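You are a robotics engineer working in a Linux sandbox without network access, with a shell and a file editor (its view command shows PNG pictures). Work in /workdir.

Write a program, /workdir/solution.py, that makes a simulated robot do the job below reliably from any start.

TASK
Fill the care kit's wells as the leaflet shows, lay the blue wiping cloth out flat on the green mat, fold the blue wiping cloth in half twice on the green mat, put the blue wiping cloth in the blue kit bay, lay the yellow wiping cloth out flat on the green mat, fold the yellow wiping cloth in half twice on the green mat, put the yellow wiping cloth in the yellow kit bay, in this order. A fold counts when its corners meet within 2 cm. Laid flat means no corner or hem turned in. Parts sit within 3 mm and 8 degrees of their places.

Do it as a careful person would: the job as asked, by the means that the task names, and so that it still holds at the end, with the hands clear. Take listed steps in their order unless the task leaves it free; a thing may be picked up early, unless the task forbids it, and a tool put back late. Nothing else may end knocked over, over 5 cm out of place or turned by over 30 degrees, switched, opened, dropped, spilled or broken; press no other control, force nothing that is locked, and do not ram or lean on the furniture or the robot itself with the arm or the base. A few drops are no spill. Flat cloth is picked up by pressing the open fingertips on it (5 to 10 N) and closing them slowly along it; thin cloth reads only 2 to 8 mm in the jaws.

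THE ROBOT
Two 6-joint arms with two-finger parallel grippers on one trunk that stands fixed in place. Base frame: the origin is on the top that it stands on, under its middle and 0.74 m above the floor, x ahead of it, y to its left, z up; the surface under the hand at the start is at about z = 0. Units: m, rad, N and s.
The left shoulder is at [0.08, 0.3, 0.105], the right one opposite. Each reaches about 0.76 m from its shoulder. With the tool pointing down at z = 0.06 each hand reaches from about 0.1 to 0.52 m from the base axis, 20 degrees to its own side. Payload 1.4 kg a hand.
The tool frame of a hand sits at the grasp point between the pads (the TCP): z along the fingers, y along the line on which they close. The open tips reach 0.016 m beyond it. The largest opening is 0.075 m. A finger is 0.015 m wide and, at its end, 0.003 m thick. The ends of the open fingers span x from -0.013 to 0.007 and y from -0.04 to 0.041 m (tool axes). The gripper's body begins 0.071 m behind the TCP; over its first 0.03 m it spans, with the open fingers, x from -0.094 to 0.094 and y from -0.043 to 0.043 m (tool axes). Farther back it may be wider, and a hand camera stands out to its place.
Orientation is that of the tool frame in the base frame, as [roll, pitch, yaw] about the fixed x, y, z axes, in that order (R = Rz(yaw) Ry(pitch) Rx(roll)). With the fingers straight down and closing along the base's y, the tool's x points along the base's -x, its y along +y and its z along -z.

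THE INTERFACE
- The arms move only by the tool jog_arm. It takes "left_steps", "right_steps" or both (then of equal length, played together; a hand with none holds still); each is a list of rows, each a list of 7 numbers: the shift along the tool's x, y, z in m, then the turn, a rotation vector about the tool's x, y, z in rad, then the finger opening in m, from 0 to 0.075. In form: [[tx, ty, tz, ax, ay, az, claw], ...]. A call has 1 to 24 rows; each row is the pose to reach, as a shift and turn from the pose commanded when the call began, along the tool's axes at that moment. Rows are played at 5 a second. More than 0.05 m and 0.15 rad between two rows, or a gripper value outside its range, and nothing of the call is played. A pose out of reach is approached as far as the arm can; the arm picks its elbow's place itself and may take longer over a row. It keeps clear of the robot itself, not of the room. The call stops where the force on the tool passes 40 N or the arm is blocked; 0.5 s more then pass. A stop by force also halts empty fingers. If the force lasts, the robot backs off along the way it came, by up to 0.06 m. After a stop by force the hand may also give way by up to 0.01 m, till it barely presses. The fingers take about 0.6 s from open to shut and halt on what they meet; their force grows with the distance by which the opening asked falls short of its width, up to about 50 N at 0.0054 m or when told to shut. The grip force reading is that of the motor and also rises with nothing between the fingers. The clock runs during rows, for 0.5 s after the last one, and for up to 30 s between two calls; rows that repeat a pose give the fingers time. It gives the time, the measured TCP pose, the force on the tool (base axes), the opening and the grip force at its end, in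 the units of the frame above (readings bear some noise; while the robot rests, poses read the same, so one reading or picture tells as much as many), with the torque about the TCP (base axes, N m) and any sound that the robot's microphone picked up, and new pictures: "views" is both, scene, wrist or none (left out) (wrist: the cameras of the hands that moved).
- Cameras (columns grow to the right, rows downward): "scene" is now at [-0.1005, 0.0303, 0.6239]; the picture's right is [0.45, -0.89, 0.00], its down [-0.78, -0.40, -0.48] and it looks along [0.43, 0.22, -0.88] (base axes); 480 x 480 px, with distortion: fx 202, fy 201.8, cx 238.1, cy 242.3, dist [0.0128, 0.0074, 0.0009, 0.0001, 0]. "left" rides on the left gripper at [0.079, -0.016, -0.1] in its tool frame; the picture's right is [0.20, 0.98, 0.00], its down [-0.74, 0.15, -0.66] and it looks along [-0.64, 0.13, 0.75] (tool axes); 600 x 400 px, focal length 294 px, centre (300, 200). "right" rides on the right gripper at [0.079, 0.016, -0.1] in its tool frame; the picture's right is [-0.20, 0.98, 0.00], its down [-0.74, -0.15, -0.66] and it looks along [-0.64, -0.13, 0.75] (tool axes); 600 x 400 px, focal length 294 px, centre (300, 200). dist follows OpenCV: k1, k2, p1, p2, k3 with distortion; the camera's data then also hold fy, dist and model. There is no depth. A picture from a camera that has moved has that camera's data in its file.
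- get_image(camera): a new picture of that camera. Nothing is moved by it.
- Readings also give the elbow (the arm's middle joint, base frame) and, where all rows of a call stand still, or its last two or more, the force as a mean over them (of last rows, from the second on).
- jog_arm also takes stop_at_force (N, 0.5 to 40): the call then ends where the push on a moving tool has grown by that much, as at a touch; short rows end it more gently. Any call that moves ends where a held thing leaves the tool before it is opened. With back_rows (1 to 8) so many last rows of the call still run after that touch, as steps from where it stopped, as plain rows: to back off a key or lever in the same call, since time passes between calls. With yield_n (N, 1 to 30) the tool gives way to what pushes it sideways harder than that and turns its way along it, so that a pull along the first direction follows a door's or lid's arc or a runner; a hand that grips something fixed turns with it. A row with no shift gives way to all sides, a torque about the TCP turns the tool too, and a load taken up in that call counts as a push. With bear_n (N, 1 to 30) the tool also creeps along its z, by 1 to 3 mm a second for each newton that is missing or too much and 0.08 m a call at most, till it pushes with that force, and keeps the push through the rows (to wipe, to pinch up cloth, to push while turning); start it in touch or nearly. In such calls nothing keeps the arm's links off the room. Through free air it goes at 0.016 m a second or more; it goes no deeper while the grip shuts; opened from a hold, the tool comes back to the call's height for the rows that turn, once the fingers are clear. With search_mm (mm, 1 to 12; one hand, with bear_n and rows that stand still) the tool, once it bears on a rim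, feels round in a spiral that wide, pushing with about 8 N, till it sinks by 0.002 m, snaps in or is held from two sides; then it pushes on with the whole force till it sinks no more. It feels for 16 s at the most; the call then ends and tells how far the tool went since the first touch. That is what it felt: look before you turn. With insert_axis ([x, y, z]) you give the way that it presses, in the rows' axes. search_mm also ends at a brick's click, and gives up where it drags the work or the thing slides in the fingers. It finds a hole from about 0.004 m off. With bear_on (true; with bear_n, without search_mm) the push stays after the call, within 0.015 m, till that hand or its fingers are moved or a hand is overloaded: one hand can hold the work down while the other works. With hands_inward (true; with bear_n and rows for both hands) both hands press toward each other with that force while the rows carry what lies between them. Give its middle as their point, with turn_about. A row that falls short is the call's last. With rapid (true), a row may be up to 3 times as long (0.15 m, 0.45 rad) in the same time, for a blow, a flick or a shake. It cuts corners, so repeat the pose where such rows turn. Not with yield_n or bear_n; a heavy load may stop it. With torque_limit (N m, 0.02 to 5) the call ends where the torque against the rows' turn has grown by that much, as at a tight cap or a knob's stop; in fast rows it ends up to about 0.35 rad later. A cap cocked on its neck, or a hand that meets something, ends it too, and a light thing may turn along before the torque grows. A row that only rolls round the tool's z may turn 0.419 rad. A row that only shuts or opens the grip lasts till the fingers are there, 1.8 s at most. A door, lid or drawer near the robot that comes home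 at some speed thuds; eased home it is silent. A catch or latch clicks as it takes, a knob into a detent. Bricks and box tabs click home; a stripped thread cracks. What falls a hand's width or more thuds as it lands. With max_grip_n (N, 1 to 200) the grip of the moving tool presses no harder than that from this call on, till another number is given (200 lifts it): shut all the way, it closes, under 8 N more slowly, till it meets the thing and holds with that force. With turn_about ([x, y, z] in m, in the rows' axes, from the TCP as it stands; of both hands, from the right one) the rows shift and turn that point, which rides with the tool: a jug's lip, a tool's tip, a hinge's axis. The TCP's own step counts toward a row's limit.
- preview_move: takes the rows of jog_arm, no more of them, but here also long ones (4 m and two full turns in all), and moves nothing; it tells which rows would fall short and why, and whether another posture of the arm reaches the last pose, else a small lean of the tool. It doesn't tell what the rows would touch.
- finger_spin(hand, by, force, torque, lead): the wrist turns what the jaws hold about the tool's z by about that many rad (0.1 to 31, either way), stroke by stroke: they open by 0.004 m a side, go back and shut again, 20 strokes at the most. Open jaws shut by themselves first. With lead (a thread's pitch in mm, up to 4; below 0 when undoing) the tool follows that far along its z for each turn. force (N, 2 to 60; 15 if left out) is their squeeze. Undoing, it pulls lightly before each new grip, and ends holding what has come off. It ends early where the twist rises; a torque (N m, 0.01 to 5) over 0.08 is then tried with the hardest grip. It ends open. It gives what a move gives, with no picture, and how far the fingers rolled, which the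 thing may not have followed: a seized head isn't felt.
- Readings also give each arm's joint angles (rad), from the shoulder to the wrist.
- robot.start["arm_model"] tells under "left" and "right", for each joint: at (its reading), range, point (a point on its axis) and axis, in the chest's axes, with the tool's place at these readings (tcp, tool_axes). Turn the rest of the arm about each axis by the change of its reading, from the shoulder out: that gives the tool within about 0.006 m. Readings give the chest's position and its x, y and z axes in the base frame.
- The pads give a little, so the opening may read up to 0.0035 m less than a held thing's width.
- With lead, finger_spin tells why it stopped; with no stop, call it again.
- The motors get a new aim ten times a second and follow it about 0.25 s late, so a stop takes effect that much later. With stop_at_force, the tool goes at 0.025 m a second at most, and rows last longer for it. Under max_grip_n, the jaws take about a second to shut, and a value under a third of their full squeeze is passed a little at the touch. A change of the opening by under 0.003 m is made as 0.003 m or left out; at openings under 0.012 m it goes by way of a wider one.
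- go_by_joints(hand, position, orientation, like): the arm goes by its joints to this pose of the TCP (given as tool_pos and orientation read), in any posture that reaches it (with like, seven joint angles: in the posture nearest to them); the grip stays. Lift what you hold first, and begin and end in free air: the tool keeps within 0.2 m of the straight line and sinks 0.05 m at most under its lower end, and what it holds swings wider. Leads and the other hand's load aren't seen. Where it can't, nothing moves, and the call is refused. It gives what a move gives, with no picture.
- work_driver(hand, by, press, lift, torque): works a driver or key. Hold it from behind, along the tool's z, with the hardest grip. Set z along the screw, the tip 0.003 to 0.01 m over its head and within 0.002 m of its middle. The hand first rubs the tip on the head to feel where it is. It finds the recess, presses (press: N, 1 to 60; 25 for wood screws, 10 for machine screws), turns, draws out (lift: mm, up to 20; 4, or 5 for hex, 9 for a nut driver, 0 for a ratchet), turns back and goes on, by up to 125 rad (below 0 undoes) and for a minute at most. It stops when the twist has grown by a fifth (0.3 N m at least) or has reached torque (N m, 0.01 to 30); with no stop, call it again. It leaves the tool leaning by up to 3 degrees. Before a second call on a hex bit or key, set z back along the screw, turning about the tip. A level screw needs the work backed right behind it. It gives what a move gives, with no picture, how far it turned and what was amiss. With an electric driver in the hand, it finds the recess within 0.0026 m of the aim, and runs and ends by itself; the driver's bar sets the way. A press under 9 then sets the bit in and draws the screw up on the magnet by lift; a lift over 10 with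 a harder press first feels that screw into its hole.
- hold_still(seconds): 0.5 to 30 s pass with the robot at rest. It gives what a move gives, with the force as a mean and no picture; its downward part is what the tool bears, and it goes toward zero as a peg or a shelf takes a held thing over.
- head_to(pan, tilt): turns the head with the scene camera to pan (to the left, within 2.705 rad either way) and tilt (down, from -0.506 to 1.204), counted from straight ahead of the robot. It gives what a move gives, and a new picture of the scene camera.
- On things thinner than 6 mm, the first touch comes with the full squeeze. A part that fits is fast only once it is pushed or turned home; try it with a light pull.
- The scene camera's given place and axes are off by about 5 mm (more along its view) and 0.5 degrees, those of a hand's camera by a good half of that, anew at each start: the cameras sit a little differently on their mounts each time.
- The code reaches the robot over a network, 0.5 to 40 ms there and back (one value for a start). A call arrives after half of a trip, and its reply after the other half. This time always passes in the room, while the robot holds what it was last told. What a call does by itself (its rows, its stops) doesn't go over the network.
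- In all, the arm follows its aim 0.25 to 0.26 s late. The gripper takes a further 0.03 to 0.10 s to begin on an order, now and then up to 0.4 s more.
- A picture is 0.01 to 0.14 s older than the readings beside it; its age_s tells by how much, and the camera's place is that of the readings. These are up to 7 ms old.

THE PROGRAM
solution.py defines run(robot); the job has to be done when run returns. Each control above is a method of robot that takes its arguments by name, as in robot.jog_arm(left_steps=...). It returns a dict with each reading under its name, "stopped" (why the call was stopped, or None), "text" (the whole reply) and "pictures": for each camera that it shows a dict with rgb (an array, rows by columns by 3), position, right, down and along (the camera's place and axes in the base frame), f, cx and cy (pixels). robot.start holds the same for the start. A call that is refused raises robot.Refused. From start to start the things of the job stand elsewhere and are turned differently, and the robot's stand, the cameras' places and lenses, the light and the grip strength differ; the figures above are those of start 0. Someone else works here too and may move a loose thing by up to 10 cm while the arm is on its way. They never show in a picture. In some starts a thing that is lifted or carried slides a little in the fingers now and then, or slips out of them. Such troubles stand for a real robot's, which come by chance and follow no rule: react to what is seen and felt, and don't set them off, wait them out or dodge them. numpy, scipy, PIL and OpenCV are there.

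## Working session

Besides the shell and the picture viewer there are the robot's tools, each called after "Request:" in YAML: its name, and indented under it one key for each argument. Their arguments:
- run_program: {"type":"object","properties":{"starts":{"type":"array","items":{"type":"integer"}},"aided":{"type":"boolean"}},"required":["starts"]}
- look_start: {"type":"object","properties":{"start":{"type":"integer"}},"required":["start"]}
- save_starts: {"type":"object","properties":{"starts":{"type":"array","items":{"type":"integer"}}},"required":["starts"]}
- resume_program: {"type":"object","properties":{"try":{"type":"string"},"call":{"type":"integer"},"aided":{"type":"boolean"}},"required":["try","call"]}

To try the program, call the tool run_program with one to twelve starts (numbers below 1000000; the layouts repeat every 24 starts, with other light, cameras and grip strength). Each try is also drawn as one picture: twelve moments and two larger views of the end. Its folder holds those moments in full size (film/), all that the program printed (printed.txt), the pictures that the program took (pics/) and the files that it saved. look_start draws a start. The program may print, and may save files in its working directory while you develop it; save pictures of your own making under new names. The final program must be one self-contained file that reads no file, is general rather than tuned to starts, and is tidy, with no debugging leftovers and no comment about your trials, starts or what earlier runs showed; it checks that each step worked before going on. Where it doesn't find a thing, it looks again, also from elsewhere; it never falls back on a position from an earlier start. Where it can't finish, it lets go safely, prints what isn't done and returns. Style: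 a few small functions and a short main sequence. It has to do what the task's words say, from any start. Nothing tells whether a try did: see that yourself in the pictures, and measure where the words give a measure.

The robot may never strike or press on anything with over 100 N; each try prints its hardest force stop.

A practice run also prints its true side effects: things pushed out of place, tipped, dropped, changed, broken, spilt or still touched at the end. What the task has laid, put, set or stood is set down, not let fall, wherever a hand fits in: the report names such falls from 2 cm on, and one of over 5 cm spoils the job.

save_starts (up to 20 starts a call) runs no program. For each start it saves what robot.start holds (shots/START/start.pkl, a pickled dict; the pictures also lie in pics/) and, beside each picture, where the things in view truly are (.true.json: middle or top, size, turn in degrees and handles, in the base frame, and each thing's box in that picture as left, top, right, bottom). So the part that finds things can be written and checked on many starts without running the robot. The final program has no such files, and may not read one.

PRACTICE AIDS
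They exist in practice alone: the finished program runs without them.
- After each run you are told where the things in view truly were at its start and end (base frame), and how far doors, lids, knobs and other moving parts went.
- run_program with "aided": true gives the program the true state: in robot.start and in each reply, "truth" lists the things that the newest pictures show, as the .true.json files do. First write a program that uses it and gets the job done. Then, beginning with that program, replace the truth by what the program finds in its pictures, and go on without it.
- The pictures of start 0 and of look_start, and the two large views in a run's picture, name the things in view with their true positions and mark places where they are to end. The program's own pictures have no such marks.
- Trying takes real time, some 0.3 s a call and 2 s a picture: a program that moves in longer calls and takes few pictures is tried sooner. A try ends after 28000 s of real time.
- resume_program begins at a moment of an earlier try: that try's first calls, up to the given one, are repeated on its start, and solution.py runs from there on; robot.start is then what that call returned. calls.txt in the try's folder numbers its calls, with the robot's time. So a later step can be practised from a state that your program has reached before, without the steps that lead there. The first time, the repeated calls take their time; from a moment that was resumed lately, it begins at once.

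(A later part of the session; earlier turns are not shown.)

View /workdir/tmp/a.png

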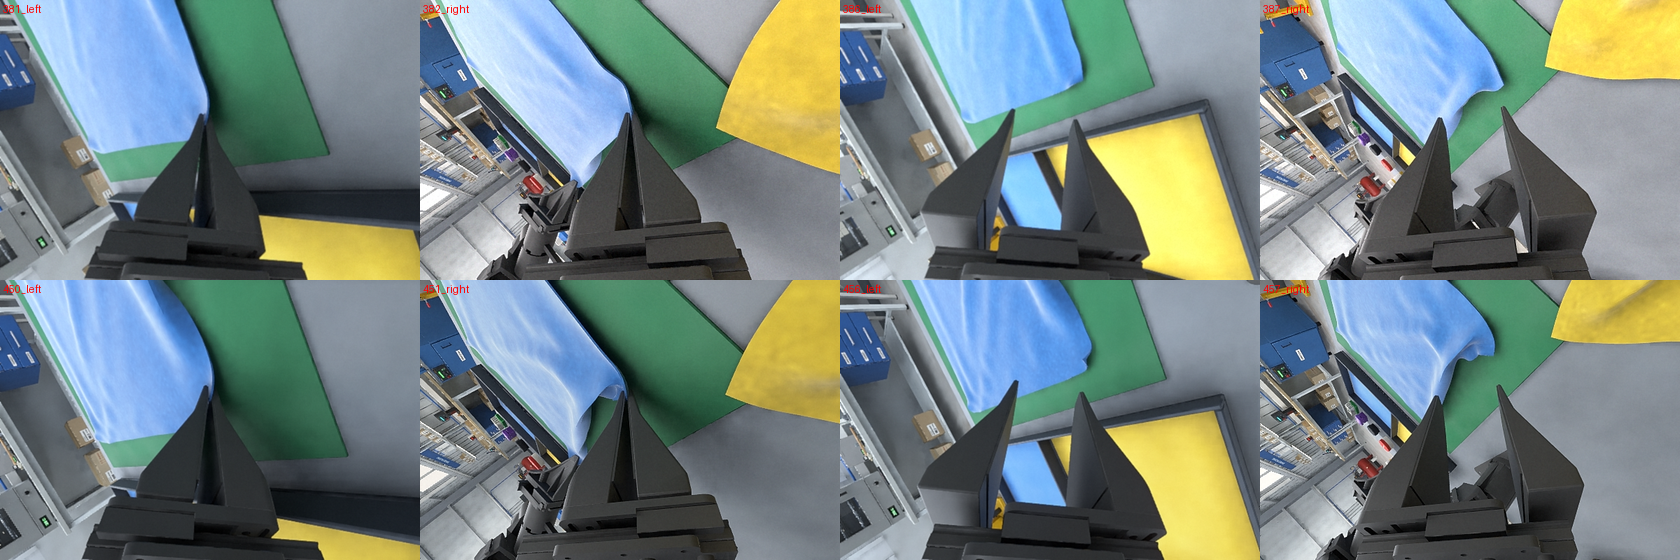

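```bash
cd /workdir && wc -l src/*.py
```

```text
  440 src/cloth.py
  544 src/core.py
    8 src/main.py
  322 src/parts.py
 1314 total
```

```bash
cd /workdir && cat src/core.py
```

```text
"""Fills the care kit's wells, then spreads, folds and stows the two wiping cloths."""
import contextlib
import itertools
from collections import namedtuple

import cv2
import numpy as np
from scipy import ndimage
from scipy.spatial.transform import Rotation

UP = np.array([0.0, 0.0, 1.0])
OPEN = 0.075
TIP = np.array([-0.003, 0.0, 0.016])
MAT_HALF, MAT_TOP = 0.185, 0.002

# The tray's frame lies midway between its bays: x towards the blue bay, y towards the wells.
TRAY_BOX, TRAY_TOP, TRAY_FLOOR = (-0.196, 0.196, -0.0985, 0.1825), 0.024, 0.0045
BAY_HALF, PAD_HALF, WELL_ROW, WELL_PLAY = 0.095, 0.091, 0.142, 0.0008
HIDDEN, SHADE, BLACK, WHITE, RED, ORANGE, YELLOW, GREEN, DEEP_GREEN, BLUE, PURPLE = range(11)
BAY_X = {BLUE: 0.097, YELLOW: -0.097}

# The parts in the leaflet's order. A band is (foot, top, half length, half width, colour).
Part = namedtuple("Part", "name well_x round grip_z bands")
PARTS = (
    Part("cleaner bottle", -0.1627, True, 0.058, ((0, .033, .021, .021, BLUE), (.033, .074, .021, .021, WHITE),
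                                                  (.074, .082, .021, .021, BLUE), (.094, .110, .011, .011, WHITE))),
    Part("defoamer bottle", -0.1038, True, 0.040, ((0, .023, .016, .016, ORANGE), (.023, .054, .016, .016, WHITE),
                                                   (.054, .061, .016, .016, ORANGE), (.070, .085, .010, .010, BLACK))),
    Part("test strip tube", -0.0528, True, 0.050, ((0, .029, .013, .013, YELLOW), (.029, .056, .013, .013, WHITE),
                                                   (.056, .062, .013, .013, YELLOW), (.062, .074, .014, .014, WHITE))),
    Part("grease pot", 0.0063, True, 0.022, ((0, .033, .023, .023, WHITE), (.033, .044, .024, .024, RED))),
    Part("drain stopper", 0.0712, True, 0.022, ((0, .027, .018, .018, BLACK), (.027, .040, .0203, .0203, BLACK))),
    Part("fuse case", 0.1242, False, 0.024, ((0, .036, .022, .011, PURPLE), (.036, .046, .023, .012, PURPLE))),
    Part("hand brush", 0.1722, False, 0.019, ((0, .028, .028, .015, DEEP_GREEN), (.028, .044, .025, .012, WHITE))),
)


class Trouble(Exception):
    """A step did not come out as it should."""


# ---------------------------------------------------------------- geometry

def frame(shift=(0, 0, 0), turn=(0, 0, 0)):
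    """Homogeneous transforms from shifts and rotation vectors; both may be stacks."""
    shift, turn = np.broadcast_arrays(np.asarray(shift, float), np.asarray(turn, float))
    out = np.zeros(shift.shape[:-1] + (4, 4))
    out[..., :3, :3] = Rotation.from_rotvec(turn.reshape(-1, 3).copy()).as_matrix().reshape(turn.shape + (3,))
    out[..., :3, 3], out[..., 3, 3] = shift, 1
    return out


def level(x, y, yaw=0.0, z=0.0):
    return frame((x, y, z), (0, 0, yaw))


def apply(pose, points):
    return np.asarray(points) @ np.swapaxes(pose[..., :3, :3], -1, -2) + (
        pose[..., :3, 3] if np.ndim(points) == 1 else pose[..., None, :3, 3])


def turn_of(pose):
    return Rotation.from_matrix(pose[..., :3, :3]).as_rotvec()


def raised(pose, by):
    return frame(UP * by) @ pose


def heading(vector):
    return np.arctan2(vector[..., 1], vector[..., 0])


def ahead(yaw):
    return np.stack([np.cos(yaw), np.sin(yaw), np.zeros_like(yaw)], -1)


def wrap(angle, period=2 * np.pi):
    return (angle + period / 2) % period - period / 2


def norm(vector):
    return np.linalg.norm(vector, axis=-1)


def unit(vector):
    return vector / (norm(vector)[..., None] + 1e-12)


def hand_pose(tip, yaw, tilt=0.0, cant=0.0):
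    """The tool with its fingertips at `tip` and its camera facing `yaw`. The fingers point that way by `tilt`,
    and to the right of it by `cant`."""
    yaw, tilt, cant = (np.asarray(angle, float)[..., None] for angle in (yaw, tilt, cant))
    return frame(tip, yaw * UP) @ frame(turn=cant * [-1, 0, 0]) @ frame(turn=(np.pi - tilt) * [0, 1, 0]) @ frame(-TIP)


def between(first, last, count=8):
    """`count` poses on the straight way from `first` (left out) to `last`."""
    share = np.arange(1, count + 1)[:, None] / count
    step = np.linalg.inv(first) @ last
    return first @ frame(share * step[:3, 3], share * turn_of(step))


# ---------------------------------------------------------------- arms

class Arm:
    """One arm's kinematics, as read and as corrected by the errors that the pictures reveal."""
    JOINTS = [0, 1, 3, 4, 5, 6]
    STIFFNESS = np.array([80, 80, 80, 10, 10, 10])
    # Joint zeros, sag, backlash, the base's place and the camera's mount.
    ERROR_SPREAD = np.r_[.008, .012, .015, .03, .03, .03, [.015] * 3, [.05] * 3, [.002] * 6,
                         [.003] * 3, .006, .015, .004, [.003] * 3, [.005] * 3]

    def __init__(self, side, start, errors):
        self.side, self.errors = side, errors
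        model, chest = start["arm_model"][side], np.array(start["chest position"])
        self.at, self.limits, self.axes = (np.array(model[key])[self.JOINTS] for key in ("at", "range", "axis"))
        self.points = np.array(model["point"])[self.JOINTS] + chest
        self.tool = frame(model["tcp"] + chest, Rotation.from_matrix(np.transpose(model["tool_axes"])).as_rotvec())
        self.base = self.points[0] * [1, 1, 0]
        self.straighten()
        self.read(start)
        self.mount = np.linalg.inv(self.chain(self.q)[-1] @ self.tool) @ camera_pose(start["pictures"][side])
        self.command, self.goal, self.grip = self.q, self.q, OPEN

    def straighten(self):
        """Restates the model with the arm pointing ahead and the wrist in its plane, as `inverse` needs it."""
        straight = np.r_[0, self.at[1:4], self.limits[4].mean(), 0]
        links = self.chain(straight)
        self.points = np.array([apply(link, point) for link, point in zip(links, self.points)])
        self.axes = np.array([link[:3, :3] @ axis for link, axis in zip(links, self.axes)])
        self.at, self.tool = straight, links[-1] @ self.tool
        self.wrist = self.points[5] + self.axes[5] * ((self.points[4] - self.points[5]) @ self.axes[5])

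    def read(self, reply):
        self.q = np.array(reply[self.side + "_joint angles"])[self.JOINTS]
        self.width = reply[self.side + "_gripper_width"]

    def chain(self, q):
        turns = frame(self.points, (q - self.at)[..., None] * self.axes) @ frame(-self.points)
        return list(itertools.accumulate(np.moveaxis(turns, -3, 0), np.matmul))

    def inverse(self, pose):
        """Joint angles for poses as read; NaN where the arm is too short."""
        wrist = apply(pose @ np.linalg.inv(self.tool), self.wrist) - self.base
        swing = heading(wrist)
        rest = (np.linalg.inv(frame(turn=swing[..., None] * UP) @ self.tool) @ pose)[..., :3, :3]
        pitch = np.arctan2(rest[..., 0, 2], rest[..., 2, 2])
        yaw, roll = np.arcsin(-rest[..., 1, 2].clip(-1, 1)), np.arctan2(rest[..., 1, 0], rest[..., 1, 1])
        knots = (np.vstack([self.points[1:4], self.wrist]) - self.base) @ [1, 0, 1j]
        upper, fore, hand = np.diff(knots)
        span = norm(wrist[..., :2]) + 1j * wrist[..., 2] - hand * np.exp(-1j * pitch) - knots[0]
        with np.errstate(invalid="ignore"):
            bend = np.arccos((abs(upper) ** 2 + abs(span) ** 2 - abs(fore) ** 2) / (2 * abs(upper) * abs(span)))
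            elbow = abs(upper) * np.exp(1j * (np.angle(span) + bend))
            first, second = np.angle(upper / elbow), np.angle(fore / (span - elbow))
        signs = np.sign([self.axes[0, 2], 1, 1, 1, self.axes[4] @ self.tool[:3, 0], self.axes[5] @ self.tool[:3, 2]])
        return self.at + signs * np.stack([swing, first, second - first, pitch - second, yaw, roll], -1)

    def levers(self, q, spot):
        """The joints' torques for each newton that pulls down at this spot of the hand."""
        links = self.chain(q)
        return np.stack([np.cross(apply(links[-1], spot) - apply(link, point), link[..., :3, :3] @ axis)[..., 2]
                         for link, point, axis in zip(links, self.points, self.axes)], -1)

    def true_pose(self, q, errors=None, lag=0.0):
        zero, sag, backlash, base, _ = np.split(self.errors if errors is None else errors, 5, -1)
        levers = self.levers(q, self.wrist + 0.06 * self.tool[:3, 2])
        bent = self.chain(q + zero + sag * levers + backlash * np.tanh(lag / 0.002))[-1] @ self.tool
        return frame(self.base + base[..., :3], base[..., 3:]) @ frame(-self.base) @ bent

    def camera(self, errors):
        mount = frame(errors[..., 24:27], errors[..., 27:30])
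        return self.true_pose(self.q, errors, self.command - self.q) @ self.mount @ mount

    @property
    def pose(self):
        """Where the tool truly is."""
        return self.true_pose(self.q, lag=self.command - self.q)

    @property
    def aim(self):
        """Where the tool was last sent."""
        return self.true_pose(self.goal)

    def solve(self, pose):
        """Joint angles that truly bring the tool to these poses."""
        q = self.inverse(pose)
        for _ in range(3):
            near = np.where(np.isnan(q), self.at, q)
            q = self.inverse(self.chain(near)[-1] @ self.tool @ np.linalg.inv(self.true_pose(near)) @ pose)
        return q

    def room(self, pose):
        """How far (rad) the joints stay from their ends at these poses; below zero where they are out of reach."""
        q = self.solve(pose)
        return np.nan_to_num(np.minimum(q - self.limits[:, 0] - [0, 0, .2, 0, .2, 0],
                                        self.limits[:, 1] - q - [0, 0, .2, 0, .2, 0]).min(-1), nan=-9.0)

    def leaned(self, pose, room=0.04):
        """These poses, with the fingers leaning outward about their tips as far as the joints need."""
        tip = pose[..., :3, :3] @ TIP + pose[..., :3, 3]
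        axis = unit(np.cross(tip - self.base, UP))
        leans = np.radians(np.arange(0, 100, 1.0))
        fits = self.room(frame(tip, np.multiply.outer(leans, axis)) @ frame(-tip) @ pose) > room
        if not fits.any(0).all():
            raise Trouble(f"the {self.side} hand does not reach {tip[~fits.any(0)][0].round(2)}")
        return frame(tip, leans[fits.argmax(0), None] * axis) @ frame(-tip) @ pose

    def rows(self, path, grips):
        steps = np.linalg.inv(self.chain(self.command)[-1] @ self.tool) @ self.chain(path)[-1] @ self.tool
        return np.c_[steps[:, :3, 3], turn_of(steps), np.clip(grips, 0, OPEN)].tolist()


# ---------------------------------------------------------------- pictures

def camera_pose(picture):
    axes = np.transpose([picture["right"], picture["down"], picture["along"]])
    return frame(picture["position"], Rotation.from_matrix(axes).as_rotvec())


def colour_labels(rgb):
    hue, saturation, value = cv2.split(cv2.cvtColor(rgb / np.float32(255), cv2.COLOR_RGB2HSV))
    by_hue = np.array([RED, ORANGE, YELLOW, GREEN, BLUE, PURPLE, RED], np.uint8)
    labels = by_hue[np.digitize(hue, [9, 33, 75, 180, 238, 310])]
    plain = (saturation < np.where(labels == BLUE, 0.42, 0.3)) | (saturation * value < np.where(labels == BLUE, .13, .08))
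    labels[plain] = np.where(value[plain] < 0.43, BLACK, WHITE)
    if (labels == GREEN).sum() > 2000:
        labels[(labels == GREEN) & (saturation > np.percentile(saturation[labels == GREEN], 30) + 0.15)] = DEEP_GREEN
    return labels


def finger_corners(width, side):
    """The corners of one finger in the tool's frame."""
    ends = (((-0.008, 0.002), 0.003, 0.016), ((-0.075, 0.010), 0.026, -0.062), ((-0.09, 0.008), 0.022, -0.085))
    return np.array([(x, side * (width / 2 + y), z) for xs, thick, z in ends for x in xs for y in (0, thick)])


class View:
    """A picture with its colours labelled and its camera's true pose."""

    def __init__(self, picture, arm=None):
        self.focal = np.array([picture["f"], picture.get("fy", picture["f"])])
        self.centre = np.array([picture["cx"], picture["cy"]]) - 0.5
        self.pose, rgb = camera_pose(picture), np.ascontiguousarray(picture["rgb"])
        if "dist" in picture:
            matrix = np.vstack([np.c_[np.diag(self.focal), self.centre], [0, 0, 1]])
            rgb = cv2.undistort(rgb, matrix, np.array(picture["dist"], float))
        self.rgb = cv2.GaussianBlur(rgb.astype(np.float32), (0, 0), 0.7)
        self.labels = colour_labels(self.rgb)
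        if arm:
            self.hide_hand(self.pose @ np.linalg.inv(arm.mount @ frame(arm.errors[24:27], arm.errors[27:])), arm.width)

    def hide_hand(self, tool, width):
        near = np.zeros(self.labels.shape, np.uint8)
        near[int(0.8 * len(near)):] = 1
        for side in (-1, 1):
            outline = self.project(apply(tool, finger_corners(width, side)))
            cv2.fillConvexPoly(near, cv2.convexHull(outline.astype(np.int32)), 1)
        dark = (self.labels == BLACK) & (cv2.dilate(near, np.ones((21, 21))) > 0)
        self.labels[dark | (cv2.erode(near, np.ones((13, 13))) > 0)] = HIDDEN

    @property
    def eye(self):
        return self.pose[:3, 3]

    def project(self, points, pose=None):
        local = apply(np.linalg.inv(self.pose if pose is None else pose), points)
        return (local[..., :2] / np.maximum(local[..., 2:], 1e-4) * self.focal + self.centre).clip(-9999, 9999)

    def ground(self, pixels, height):
        """Where the rays through these pixels meet the level `height`."""
        flat = (np.asarray(pixels, float) - self.centre) / self.focal
        rays = np.concatenate([flat, np.ones_like(flat[..., :1])], -1) @ self.pose[:3, :3].T
        return self.eye + rays * (height - self.eye[2]) / np.minimum(rays[..., 2:], -1e-3)

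    def label_at(self, pixels):
        column, row = np.moveaxis(np.rint(pixels).astype(int), -1, 0)
        rows, columns = self.labels.shape
        inside = (column >= 0) & (column < columns) & (row >= 0) & (row < rows)
        return np.where(inside, self.labels[row.clip(0, rows - 1), column.clip(0, columns - 1)], HIDDEN)

    def edges(self, points, tangents, outward, colours, reach):
        """Seeks each model point's edge within `reach` pixels. SHADE stands for an edge that is darker inside.

        Gives which edges were found, their pixels and their normals."""
        pixels = self.project(points)
        normals = unit((self.project(points + 1e-4 * tangents) - pixels) @ [[0, 1], [-1, 0]])
        normals *= np.sign(((self.project(points + 1e-4 * outward) - pixels) * normals).sum(1))[:, None]
        offsets = np.arange(-np.ceil(reach) - 3, np.ceil(reach) + 3.1, 0.5)
        track = (pixels[:, None] + normals[:, None] * offsets[:, None]).astype(np.float32)
        rgb, labels = cv2.remap(self.rgb, track, None, cv2.INTER_LINEAR), self.label_at(track)
        change, inner, outer, own = rgb[:, 7:-5] - rgb[:, 5:-7], labels[:, :-12], labels[:, 12:], colours[:, None]
        strength = np.where(own == SHADE, change.mean(2), np.abs(change) @ [0.3, 0.5, 0.2])
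        fits = np.where(own == SHADE, np.maximum(inner, outer) <= WHITE,
                        (inner == own) & ((outer != own) | (own == DEEP_GREEN)))
        fits &= (np.minimum(inner, outer) != HIDDEN) & (strength >= ndimage.maximum_filter1d(strength, 3).clip(4))
        best = np.where(fits, strength, 0)[:, 1:-1].argmax(1) + 1
        every = np.arange(len(points))
        before, peak, after = (strength[every, best + k] for k in (-1, 0, 1))
        offset = offsets[best + 6] + 0.25 * (before - after) / np.minimum(before - 2 * peak + after, -1e-6)
        found = fits[every, best]
        return found, (pixels + normals * offset[:, None])[found], normals[found]


def robust_step(slopes, misses, stiffness, drift, reach):
    """A change of parameters that removes the pixel misses, held back by a prior and deaf to outliers."""
    step = np.zeros(len(drift))
    for scale in reach * np.array([1, 0.5, 0.25, 0.15, 0.15]):
        weights = 1 / (1 + ((misses + slopes @ step) / scale) ** 2) ** 2 / max(1, reach / 4) ** 2
        certainty = stiffness + slopes.T @ (slopes * weights[:, None])
        step = -np.linalg.solve(certainty, slopes.T @ (weights * misses) + stiffness @ drift)
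    return step, certainty


def box_outline(left, right, near, far, count):
    """Points on a rectangle's sides, clear of its corners, and their outward directions."""
    outward = np.repeat(ahead(np.arange(4) * np.pi / 2).round(), count, 0)
    square = outward + np.cross(UP, outward) * np.tile(np.linspace(-0.85, 0.85, count), 4)[:, None]
    return square * [(right - left) / 2, (far - near) / 2, 0] + [(left + right) / 2, (near + far) / 2, 0], outward


def mat_edges(eye):
    points, outward = box_outline(-MAT_HALF, MAT_HALF, -MAT_HALF, MAT_HALF, 40)
    points[:, 2] = np.where(((eye - points) * outward).sum(1) < 0, MAT_TOP, 0)
    return points, outward, np.full(len(points), GREEN)


def tray_edges(eye):
    points, outward = box_outline(*TRAY_BOX, 30)
    points[:, 2] = np.where(((eye - points) * outward).sum(1) < 0, TRAY_TOP, 0)
    edges = [(points, outward, SHADE)]
    for colour, x in BAY_X.items():
        points, outward = box_outline(x - PAD_HALF, x + PAD_HALF, -PAD_HALF, PAD_HALF, 16)
        seen = ((eye - points) * outward).sum(1) < 0.1 * eye[2]
        edges.append((points[seen] + UP * TRAY_FLOOR, outward[seen], colour))
    for part in PARTS:
        along, across = np.add(part.bands[0][2:4], WELL_PLAY)
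        ring = ahead(np.arange(20) * np.pi / 10)
        points, outward = (ring * along, ring) if part.round else box_outline(-across, across, -along, along, 5)
        edges.append((points + [part.well_x, WELL_ROW, TRAY_TOP], outward, SHADE))
    points, outward, colours = zip(*edges)
    return np.vstack(points), np.vstack(outward), np.repeat(colours, [len(group) for group in points])


# ---------------------------------------------------------------- the robot at its table

class Rig:
    """Moves the arms and takes pictures. Each picture of the mat or the tray refines one joint estimate of
    their places and of the arms' and cameras' errors."""
    LEFT, RIGHT, SCENE, MAT, TRAY, SHOT = (slice(a, b) for a, b in itertools.pairwise((0, 30, 60, 66, 69, 72, 78)))
    SPREAD = np.r_[Arm.ERROR_SPREAD, Arm.ERROR_SPREAD, .006, .006, .012, [.01] * 3, [.02, .02, .06] * 2,
                   [.0007] * 3, [.003] * 3]

    def __init__(self, robot):
        self.robot = robot
        self.state, self.doubt = np.zeros(len(self.SPREAD)), np.diag(self.SPREAD ** 2)
        self.left = Arm("left", robot.start, self.state[self.LEFT])
        self.right = Arm("right", robot.start, self.state[self.RIGHT])
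        self.arms = (self.left, self.right)

    @property
    def mat(self):
        return level(*self.state[self.MAT])

    @property
    def tray(self):
        return level(*self.state[self.TRAY])

    def snap(self, arm=None):
        name = arm.side if arm else "scene"
        return View(self.robot.get_image(camera=name)["pictures"][name], arm)

    def look(self, arm=None):
        return self.register(self.snap(arm), arm)

    def register(self, view, arm):
        """Fits the edges of the mat and the tray to the view, and gives it back with its true pose."""
        given = view.pose

        def camera(state):
            scene, shot = state[..., self.SCENE], state[..., self.SHOT]
            pose = (arm.camera(state[..., self.LEFT if arm is self.left else self.RIGHT]) if arm
                    else given @ frame(scene[..., :3], scene[..., 3:]))
            return pose @ frame(shot[..., :3], shot[..., 3:])

        self.state[self.SHOT] = self.doubt[self.SHOT] = self.doubt[:, self.SHOT] = 0
        self.doubt[self.SHOT, self.SHOT] = np.diag(self.SPREAD[self.SHOT] ** 2)
        prior, stiffness = self.state.copy(), np.linalg.inv(self.doubt)
        for reach in (32, 16, 8, 4, 3, 2.5):
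            states = self.state + 1e-6 * np.eye(len(prior) + 1, len(prior), -1)
            cameras = camera(states)
            view.pose = cameras[0]
            misses = np.hstack([self.edge_misses(view, cameras, states[:, part], model, reach)
                                for part, model in ((self.MAT, mat_edges), (self.TRAY, tray_edges))])
            slopes = (misses[1:] - misses[0]).T / 1e-6
            expected = np.sqrt(((slopes @ self.doubt) * slopes).sum(1))
            likely = np.abs(misses[0] - slopes @ (self.state - prior)) < 3.5 * expected + 1
            step, certainty = robust_step(slopes[likely], misses[0, likely], stiffness, self.state - prior, reach)
            self.state += step
        self.doubt, view.pose = np.linalg.inv(certainty), camera(self.state)
        return view

    @staticmethod
    def edge_misses(view, cameras, places, model, reach):
        places = frame(places * [1, 1, 0], places * UP)
        local, outward, colours = model(apply(np.linalg.inv(places[0]), view.eye))
        if reach > 8:
            local, outward, colours = (values[colours != SHADE] for values in (local, outward, colours))
        outward = outward @ places[0, :3, :3].T
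        found, pixels, normals = view.edges(apply(places[0], local), np.cross(UP, outward), outward, colours, reach)
        return ((view.project(apply(places, local[found]), cameras) - pixels) * normals).sum(-1)

    def jog(self, **arguments):
        try:
            reply = self.robot.jog_arm(**arguments)
        except self.robot.Refused as refusal:
            raise Trouble(f"the robot refused a move: {refusal}") from refusal
        for arm in self.arms:
            arm.read(reply)
        return reply

    def rebase(self, arm):
        """Makes the measured pose the commanded one, after a move that the robot has cut short."""
        pose = arm.chain(arm.q)[-1] @ arm.tool
        with contextlib.suppress(self.robot.Refused):
            self.robot.go_by_joints(hand=arm.side, position=pose[:3, 3].tolist(),
                                    orientation=Rotation.from_matrix(pose[:3, :3]).as_euler("xyz").tolist())

    def play(self, paths, grips=None, trimmed=False, **options):
        """Plays joint paths, one for each arm that moves. `trimmed` keeps the correction that `settle` found."""
        count = len(next(iter(paths.values())))
        grips = {arm: np.broadcast_to((grips or {}).get(arm, arm.grip), count) for arm in paths}
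        trims = {arm: (arm.command - arm.goal) * trimmed for arm in paths}
        paths = {arm: np.clip(path, *(arm.limits + [0.005, -0.005]).T) for arm, path in paths.items()}
        for chunk in np.array_split(np.arange(count), -(-count // 24)):
            rows = {arm.side + "_steps": arm.rows(path[chunk] + trims[arm], grips[arm][chunk])
                    for arm, path in paths.items()}
            reply = self.jog(**rows, **options)
            short = "out of reach" in reply["text"]
            stopped = reply["stopped"] or short and "the robot cut a move short"
            for arm, path in paths.items():
                if short:
                    self.rebase(arm)
                arm.goal, arm.grip = arm.q if stopped else path[chunk[-1]], grips[arm][chunk[-1]]
                arm.command = arm.q if stopped else arm.goal + trims[arm]
            if stopped:
                raise Trouble(stopped)

    def follow(self, paths, speed=0.15, grips=None, rest=0, **options):
        """Plays finely spaced joint paths at this speed of the faster hand, then rests for so many rows."""
        if any(np.isnan(path).any() for path in paths.values()):
            raise Trouble("a move leads out of reach")
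        tools = np.array([arm.chain(path)[-1] @ arm.tool for arm, path in paths.items()])
        steps = np.linalg.inv(tools[:, :-1]) @ tools[:, 1:]
        turns = norm(turn_of(steps.reshape(-1, 4, 4))).reshape(len(paths), -1)
        clock = np.r_[0, np.cumsum(np.maximum(norm(steps[..., :3, 3]) * 5 / speed, turns / 0.13).max(0) + 1e-9)]
        ticks = np.r_[np.linspace(0, clock[-1], int(clock[-1]) + 2)[1:], [clock[-1]] * rest]
        self.play({arm: np.transpose([np.interp(ticks, clock, angles) for angles in path.T])
                   for arm, path in paths.items()}, grips, **options)

    def move(self, ways, room=None, **options):
        """Takes the hands in straight lines through their poses. With `room`, they lean wherever the reach needs it."""
        poses = {arm: np.concatenate([*map(between, [arm.aim, *way], way)]) for arm, way in ways.items()}
        self.follow({arm: np.vstack([arm.goal, arm.solve(way if room is None else arm.leaned(way, room))])
                     for arm, way in poses.items()}, **options)

    def swing(self, poses, grips=None):
        """Takes each arm to its pose by turning the joints evenly; for free air."""
        self.follow({arm: np.linspace(arm.command, arm.solve(pose), 30) for arm, pose in poses.items()}, 0.23, grips, 1)

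    def set_grip(self, arm, widths, **options):
        self.play({arm: np.tile(arm.goal, (len(widths), 1))}, {arm: widths}, trimmed=True, **options)

    def press(self, arms, force):
        """Has the fingertips bear straight down with this force, by winding up the soft joints."""
        goals = {arm: arm.goal for arm in arms}
        self.play({arm: goal + np.outer((0.5, 1), force * arm.levers(goal, apply(arm.tool, TIP)) / arm.STIFFNESS)
                   for arm, goal in goals.items()})
        for arm, goal in goals.items():
            arm.goal = goal

    def settle(self, arm, pose):
        """Works the joints' friction and the load's sag off, until the fingertips are at the pose."""
        goal = arm.solve(pose)
        for _ in range(4):
            if norm(apply(arm.pose, TIP) - apply(pose, TIP)) < 0.0012:
                break
            self.play({arm: (arm.command + 0.7 * np.clip(goal - arm.q, -0.03, 0.03))[None]})
        arm.goal = goal

    def viewpoint(self, arm, eye, target):
        """A pose that shows `target` in the free part of the hand's picture, from `eye` or a little lower."""
        for drop in np.arange(0, 0.15, 0.02):
            place = np.asarray(eye) - UP * drop
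            sight = unit(np.asarray(target) - place)
            facing = Rotation.align_vectors([sight], [[0, -0.22, 1]])[0].as_rotvec()
            rolls = np.linspace(0, 2 * np.pi, 72, endpoint=False)[:, None] * sight
            poses = frame(place, rolls) @ frame(turn=facing) @ np.linalg.inv(arm.mount)
            poses = poses[arm.room(poses) > 0.04]
            if len(poses):
                return poses[np.abs(arm.solve(poses) - arm.goal).max(1).argmin()]
        raise Trouble(f"the {arm.side} camera cannot look at {np.round(target, 2)}")

    def look_from(self, arm, eye, target):
        self.swing({arm: self.viewpoint(arm, eye, target)}, {arm: OPEN})
        return self.look(arm)


def patches(view, colour, height):
    """The patches of one colour on the table, seen at that height, as (area, points), the largest first."""
    step = 0.004
    grid = np.stack(np.meshgrid(np.arange(0, 0.65, step), np.arange(-0.5, 0.95, step), [height]), -1)[:, :, 0]
    marks, count = ndimage.label(ndimage.binary_opening(view.label_at(view.project(grid)) == colour))
    found = [grid[marks == mark] for mark in range(1, count + 1)]
    return sorted(((len(points) * step ** 2, points) for points in found), key=lambda patch: -patch[0])


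def find_square(view, colour, side, fill):
    """The middle and the turn of a square patch of that colour and size, or None."""
    for area, points in patches(view, colour, MAT_TOP):
        middle, sides, angle = cv2.minAreaRect(points[:, :2].astype(np.float32))
        if np.abs(np.divide(sides, side) - 1).max() < 0.17 and area > fill * np.prod(sides):
            return np.r_[middle, wrap(np.radians(angle), np.pi / 2)]
    return None


def find_mat_and_tray(rig):
    """Finds both in the scene camera's picture, with the left arm turned out of its way."""
    rig.robot.head_to(pan=0.35, tilt=1.0)
    rig.move({arm: [arm.leaned(raised(arm.aim, 0.1))] for arm in rig.arms})
    squares = {}
    for swing in (-0.7, 0.9, -0.95, 0.5):
        rig.swing({rig.left: hand_pose(rig.left.base + 0.48 * ahead(swing) + 0.2 * UP, swing, 0.65)})
        view = rig.snap()
        for colour, side, fill in ((GREEN, 2 * MAT_HALF, 0.6), (BLUE, 2 * PAD_HALF, 0.7), (YELLOW, 2 * PAD_HALF, 0.7)):
            square = find_square(view, colour, side, fill)
            if square is not None:
                squares[colour] = square
        if len(squares) == 3 and abs(norm((squares[BLUE] - squares[YELLOW])[:2]) - 2 * BAY_X[BLUE]) < 0.03:
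            rig.state[rig.MAT] = squares[GREEN]
            rig.state[rig.TRAY] = *(squares[BLUE] + squares[YELLOW])[:2] / 2, heading(squares[BLUE] - squares[YELLOW])
            return rig.register(view, None)
    raise Trouble("the mat and the tray were not found")
```

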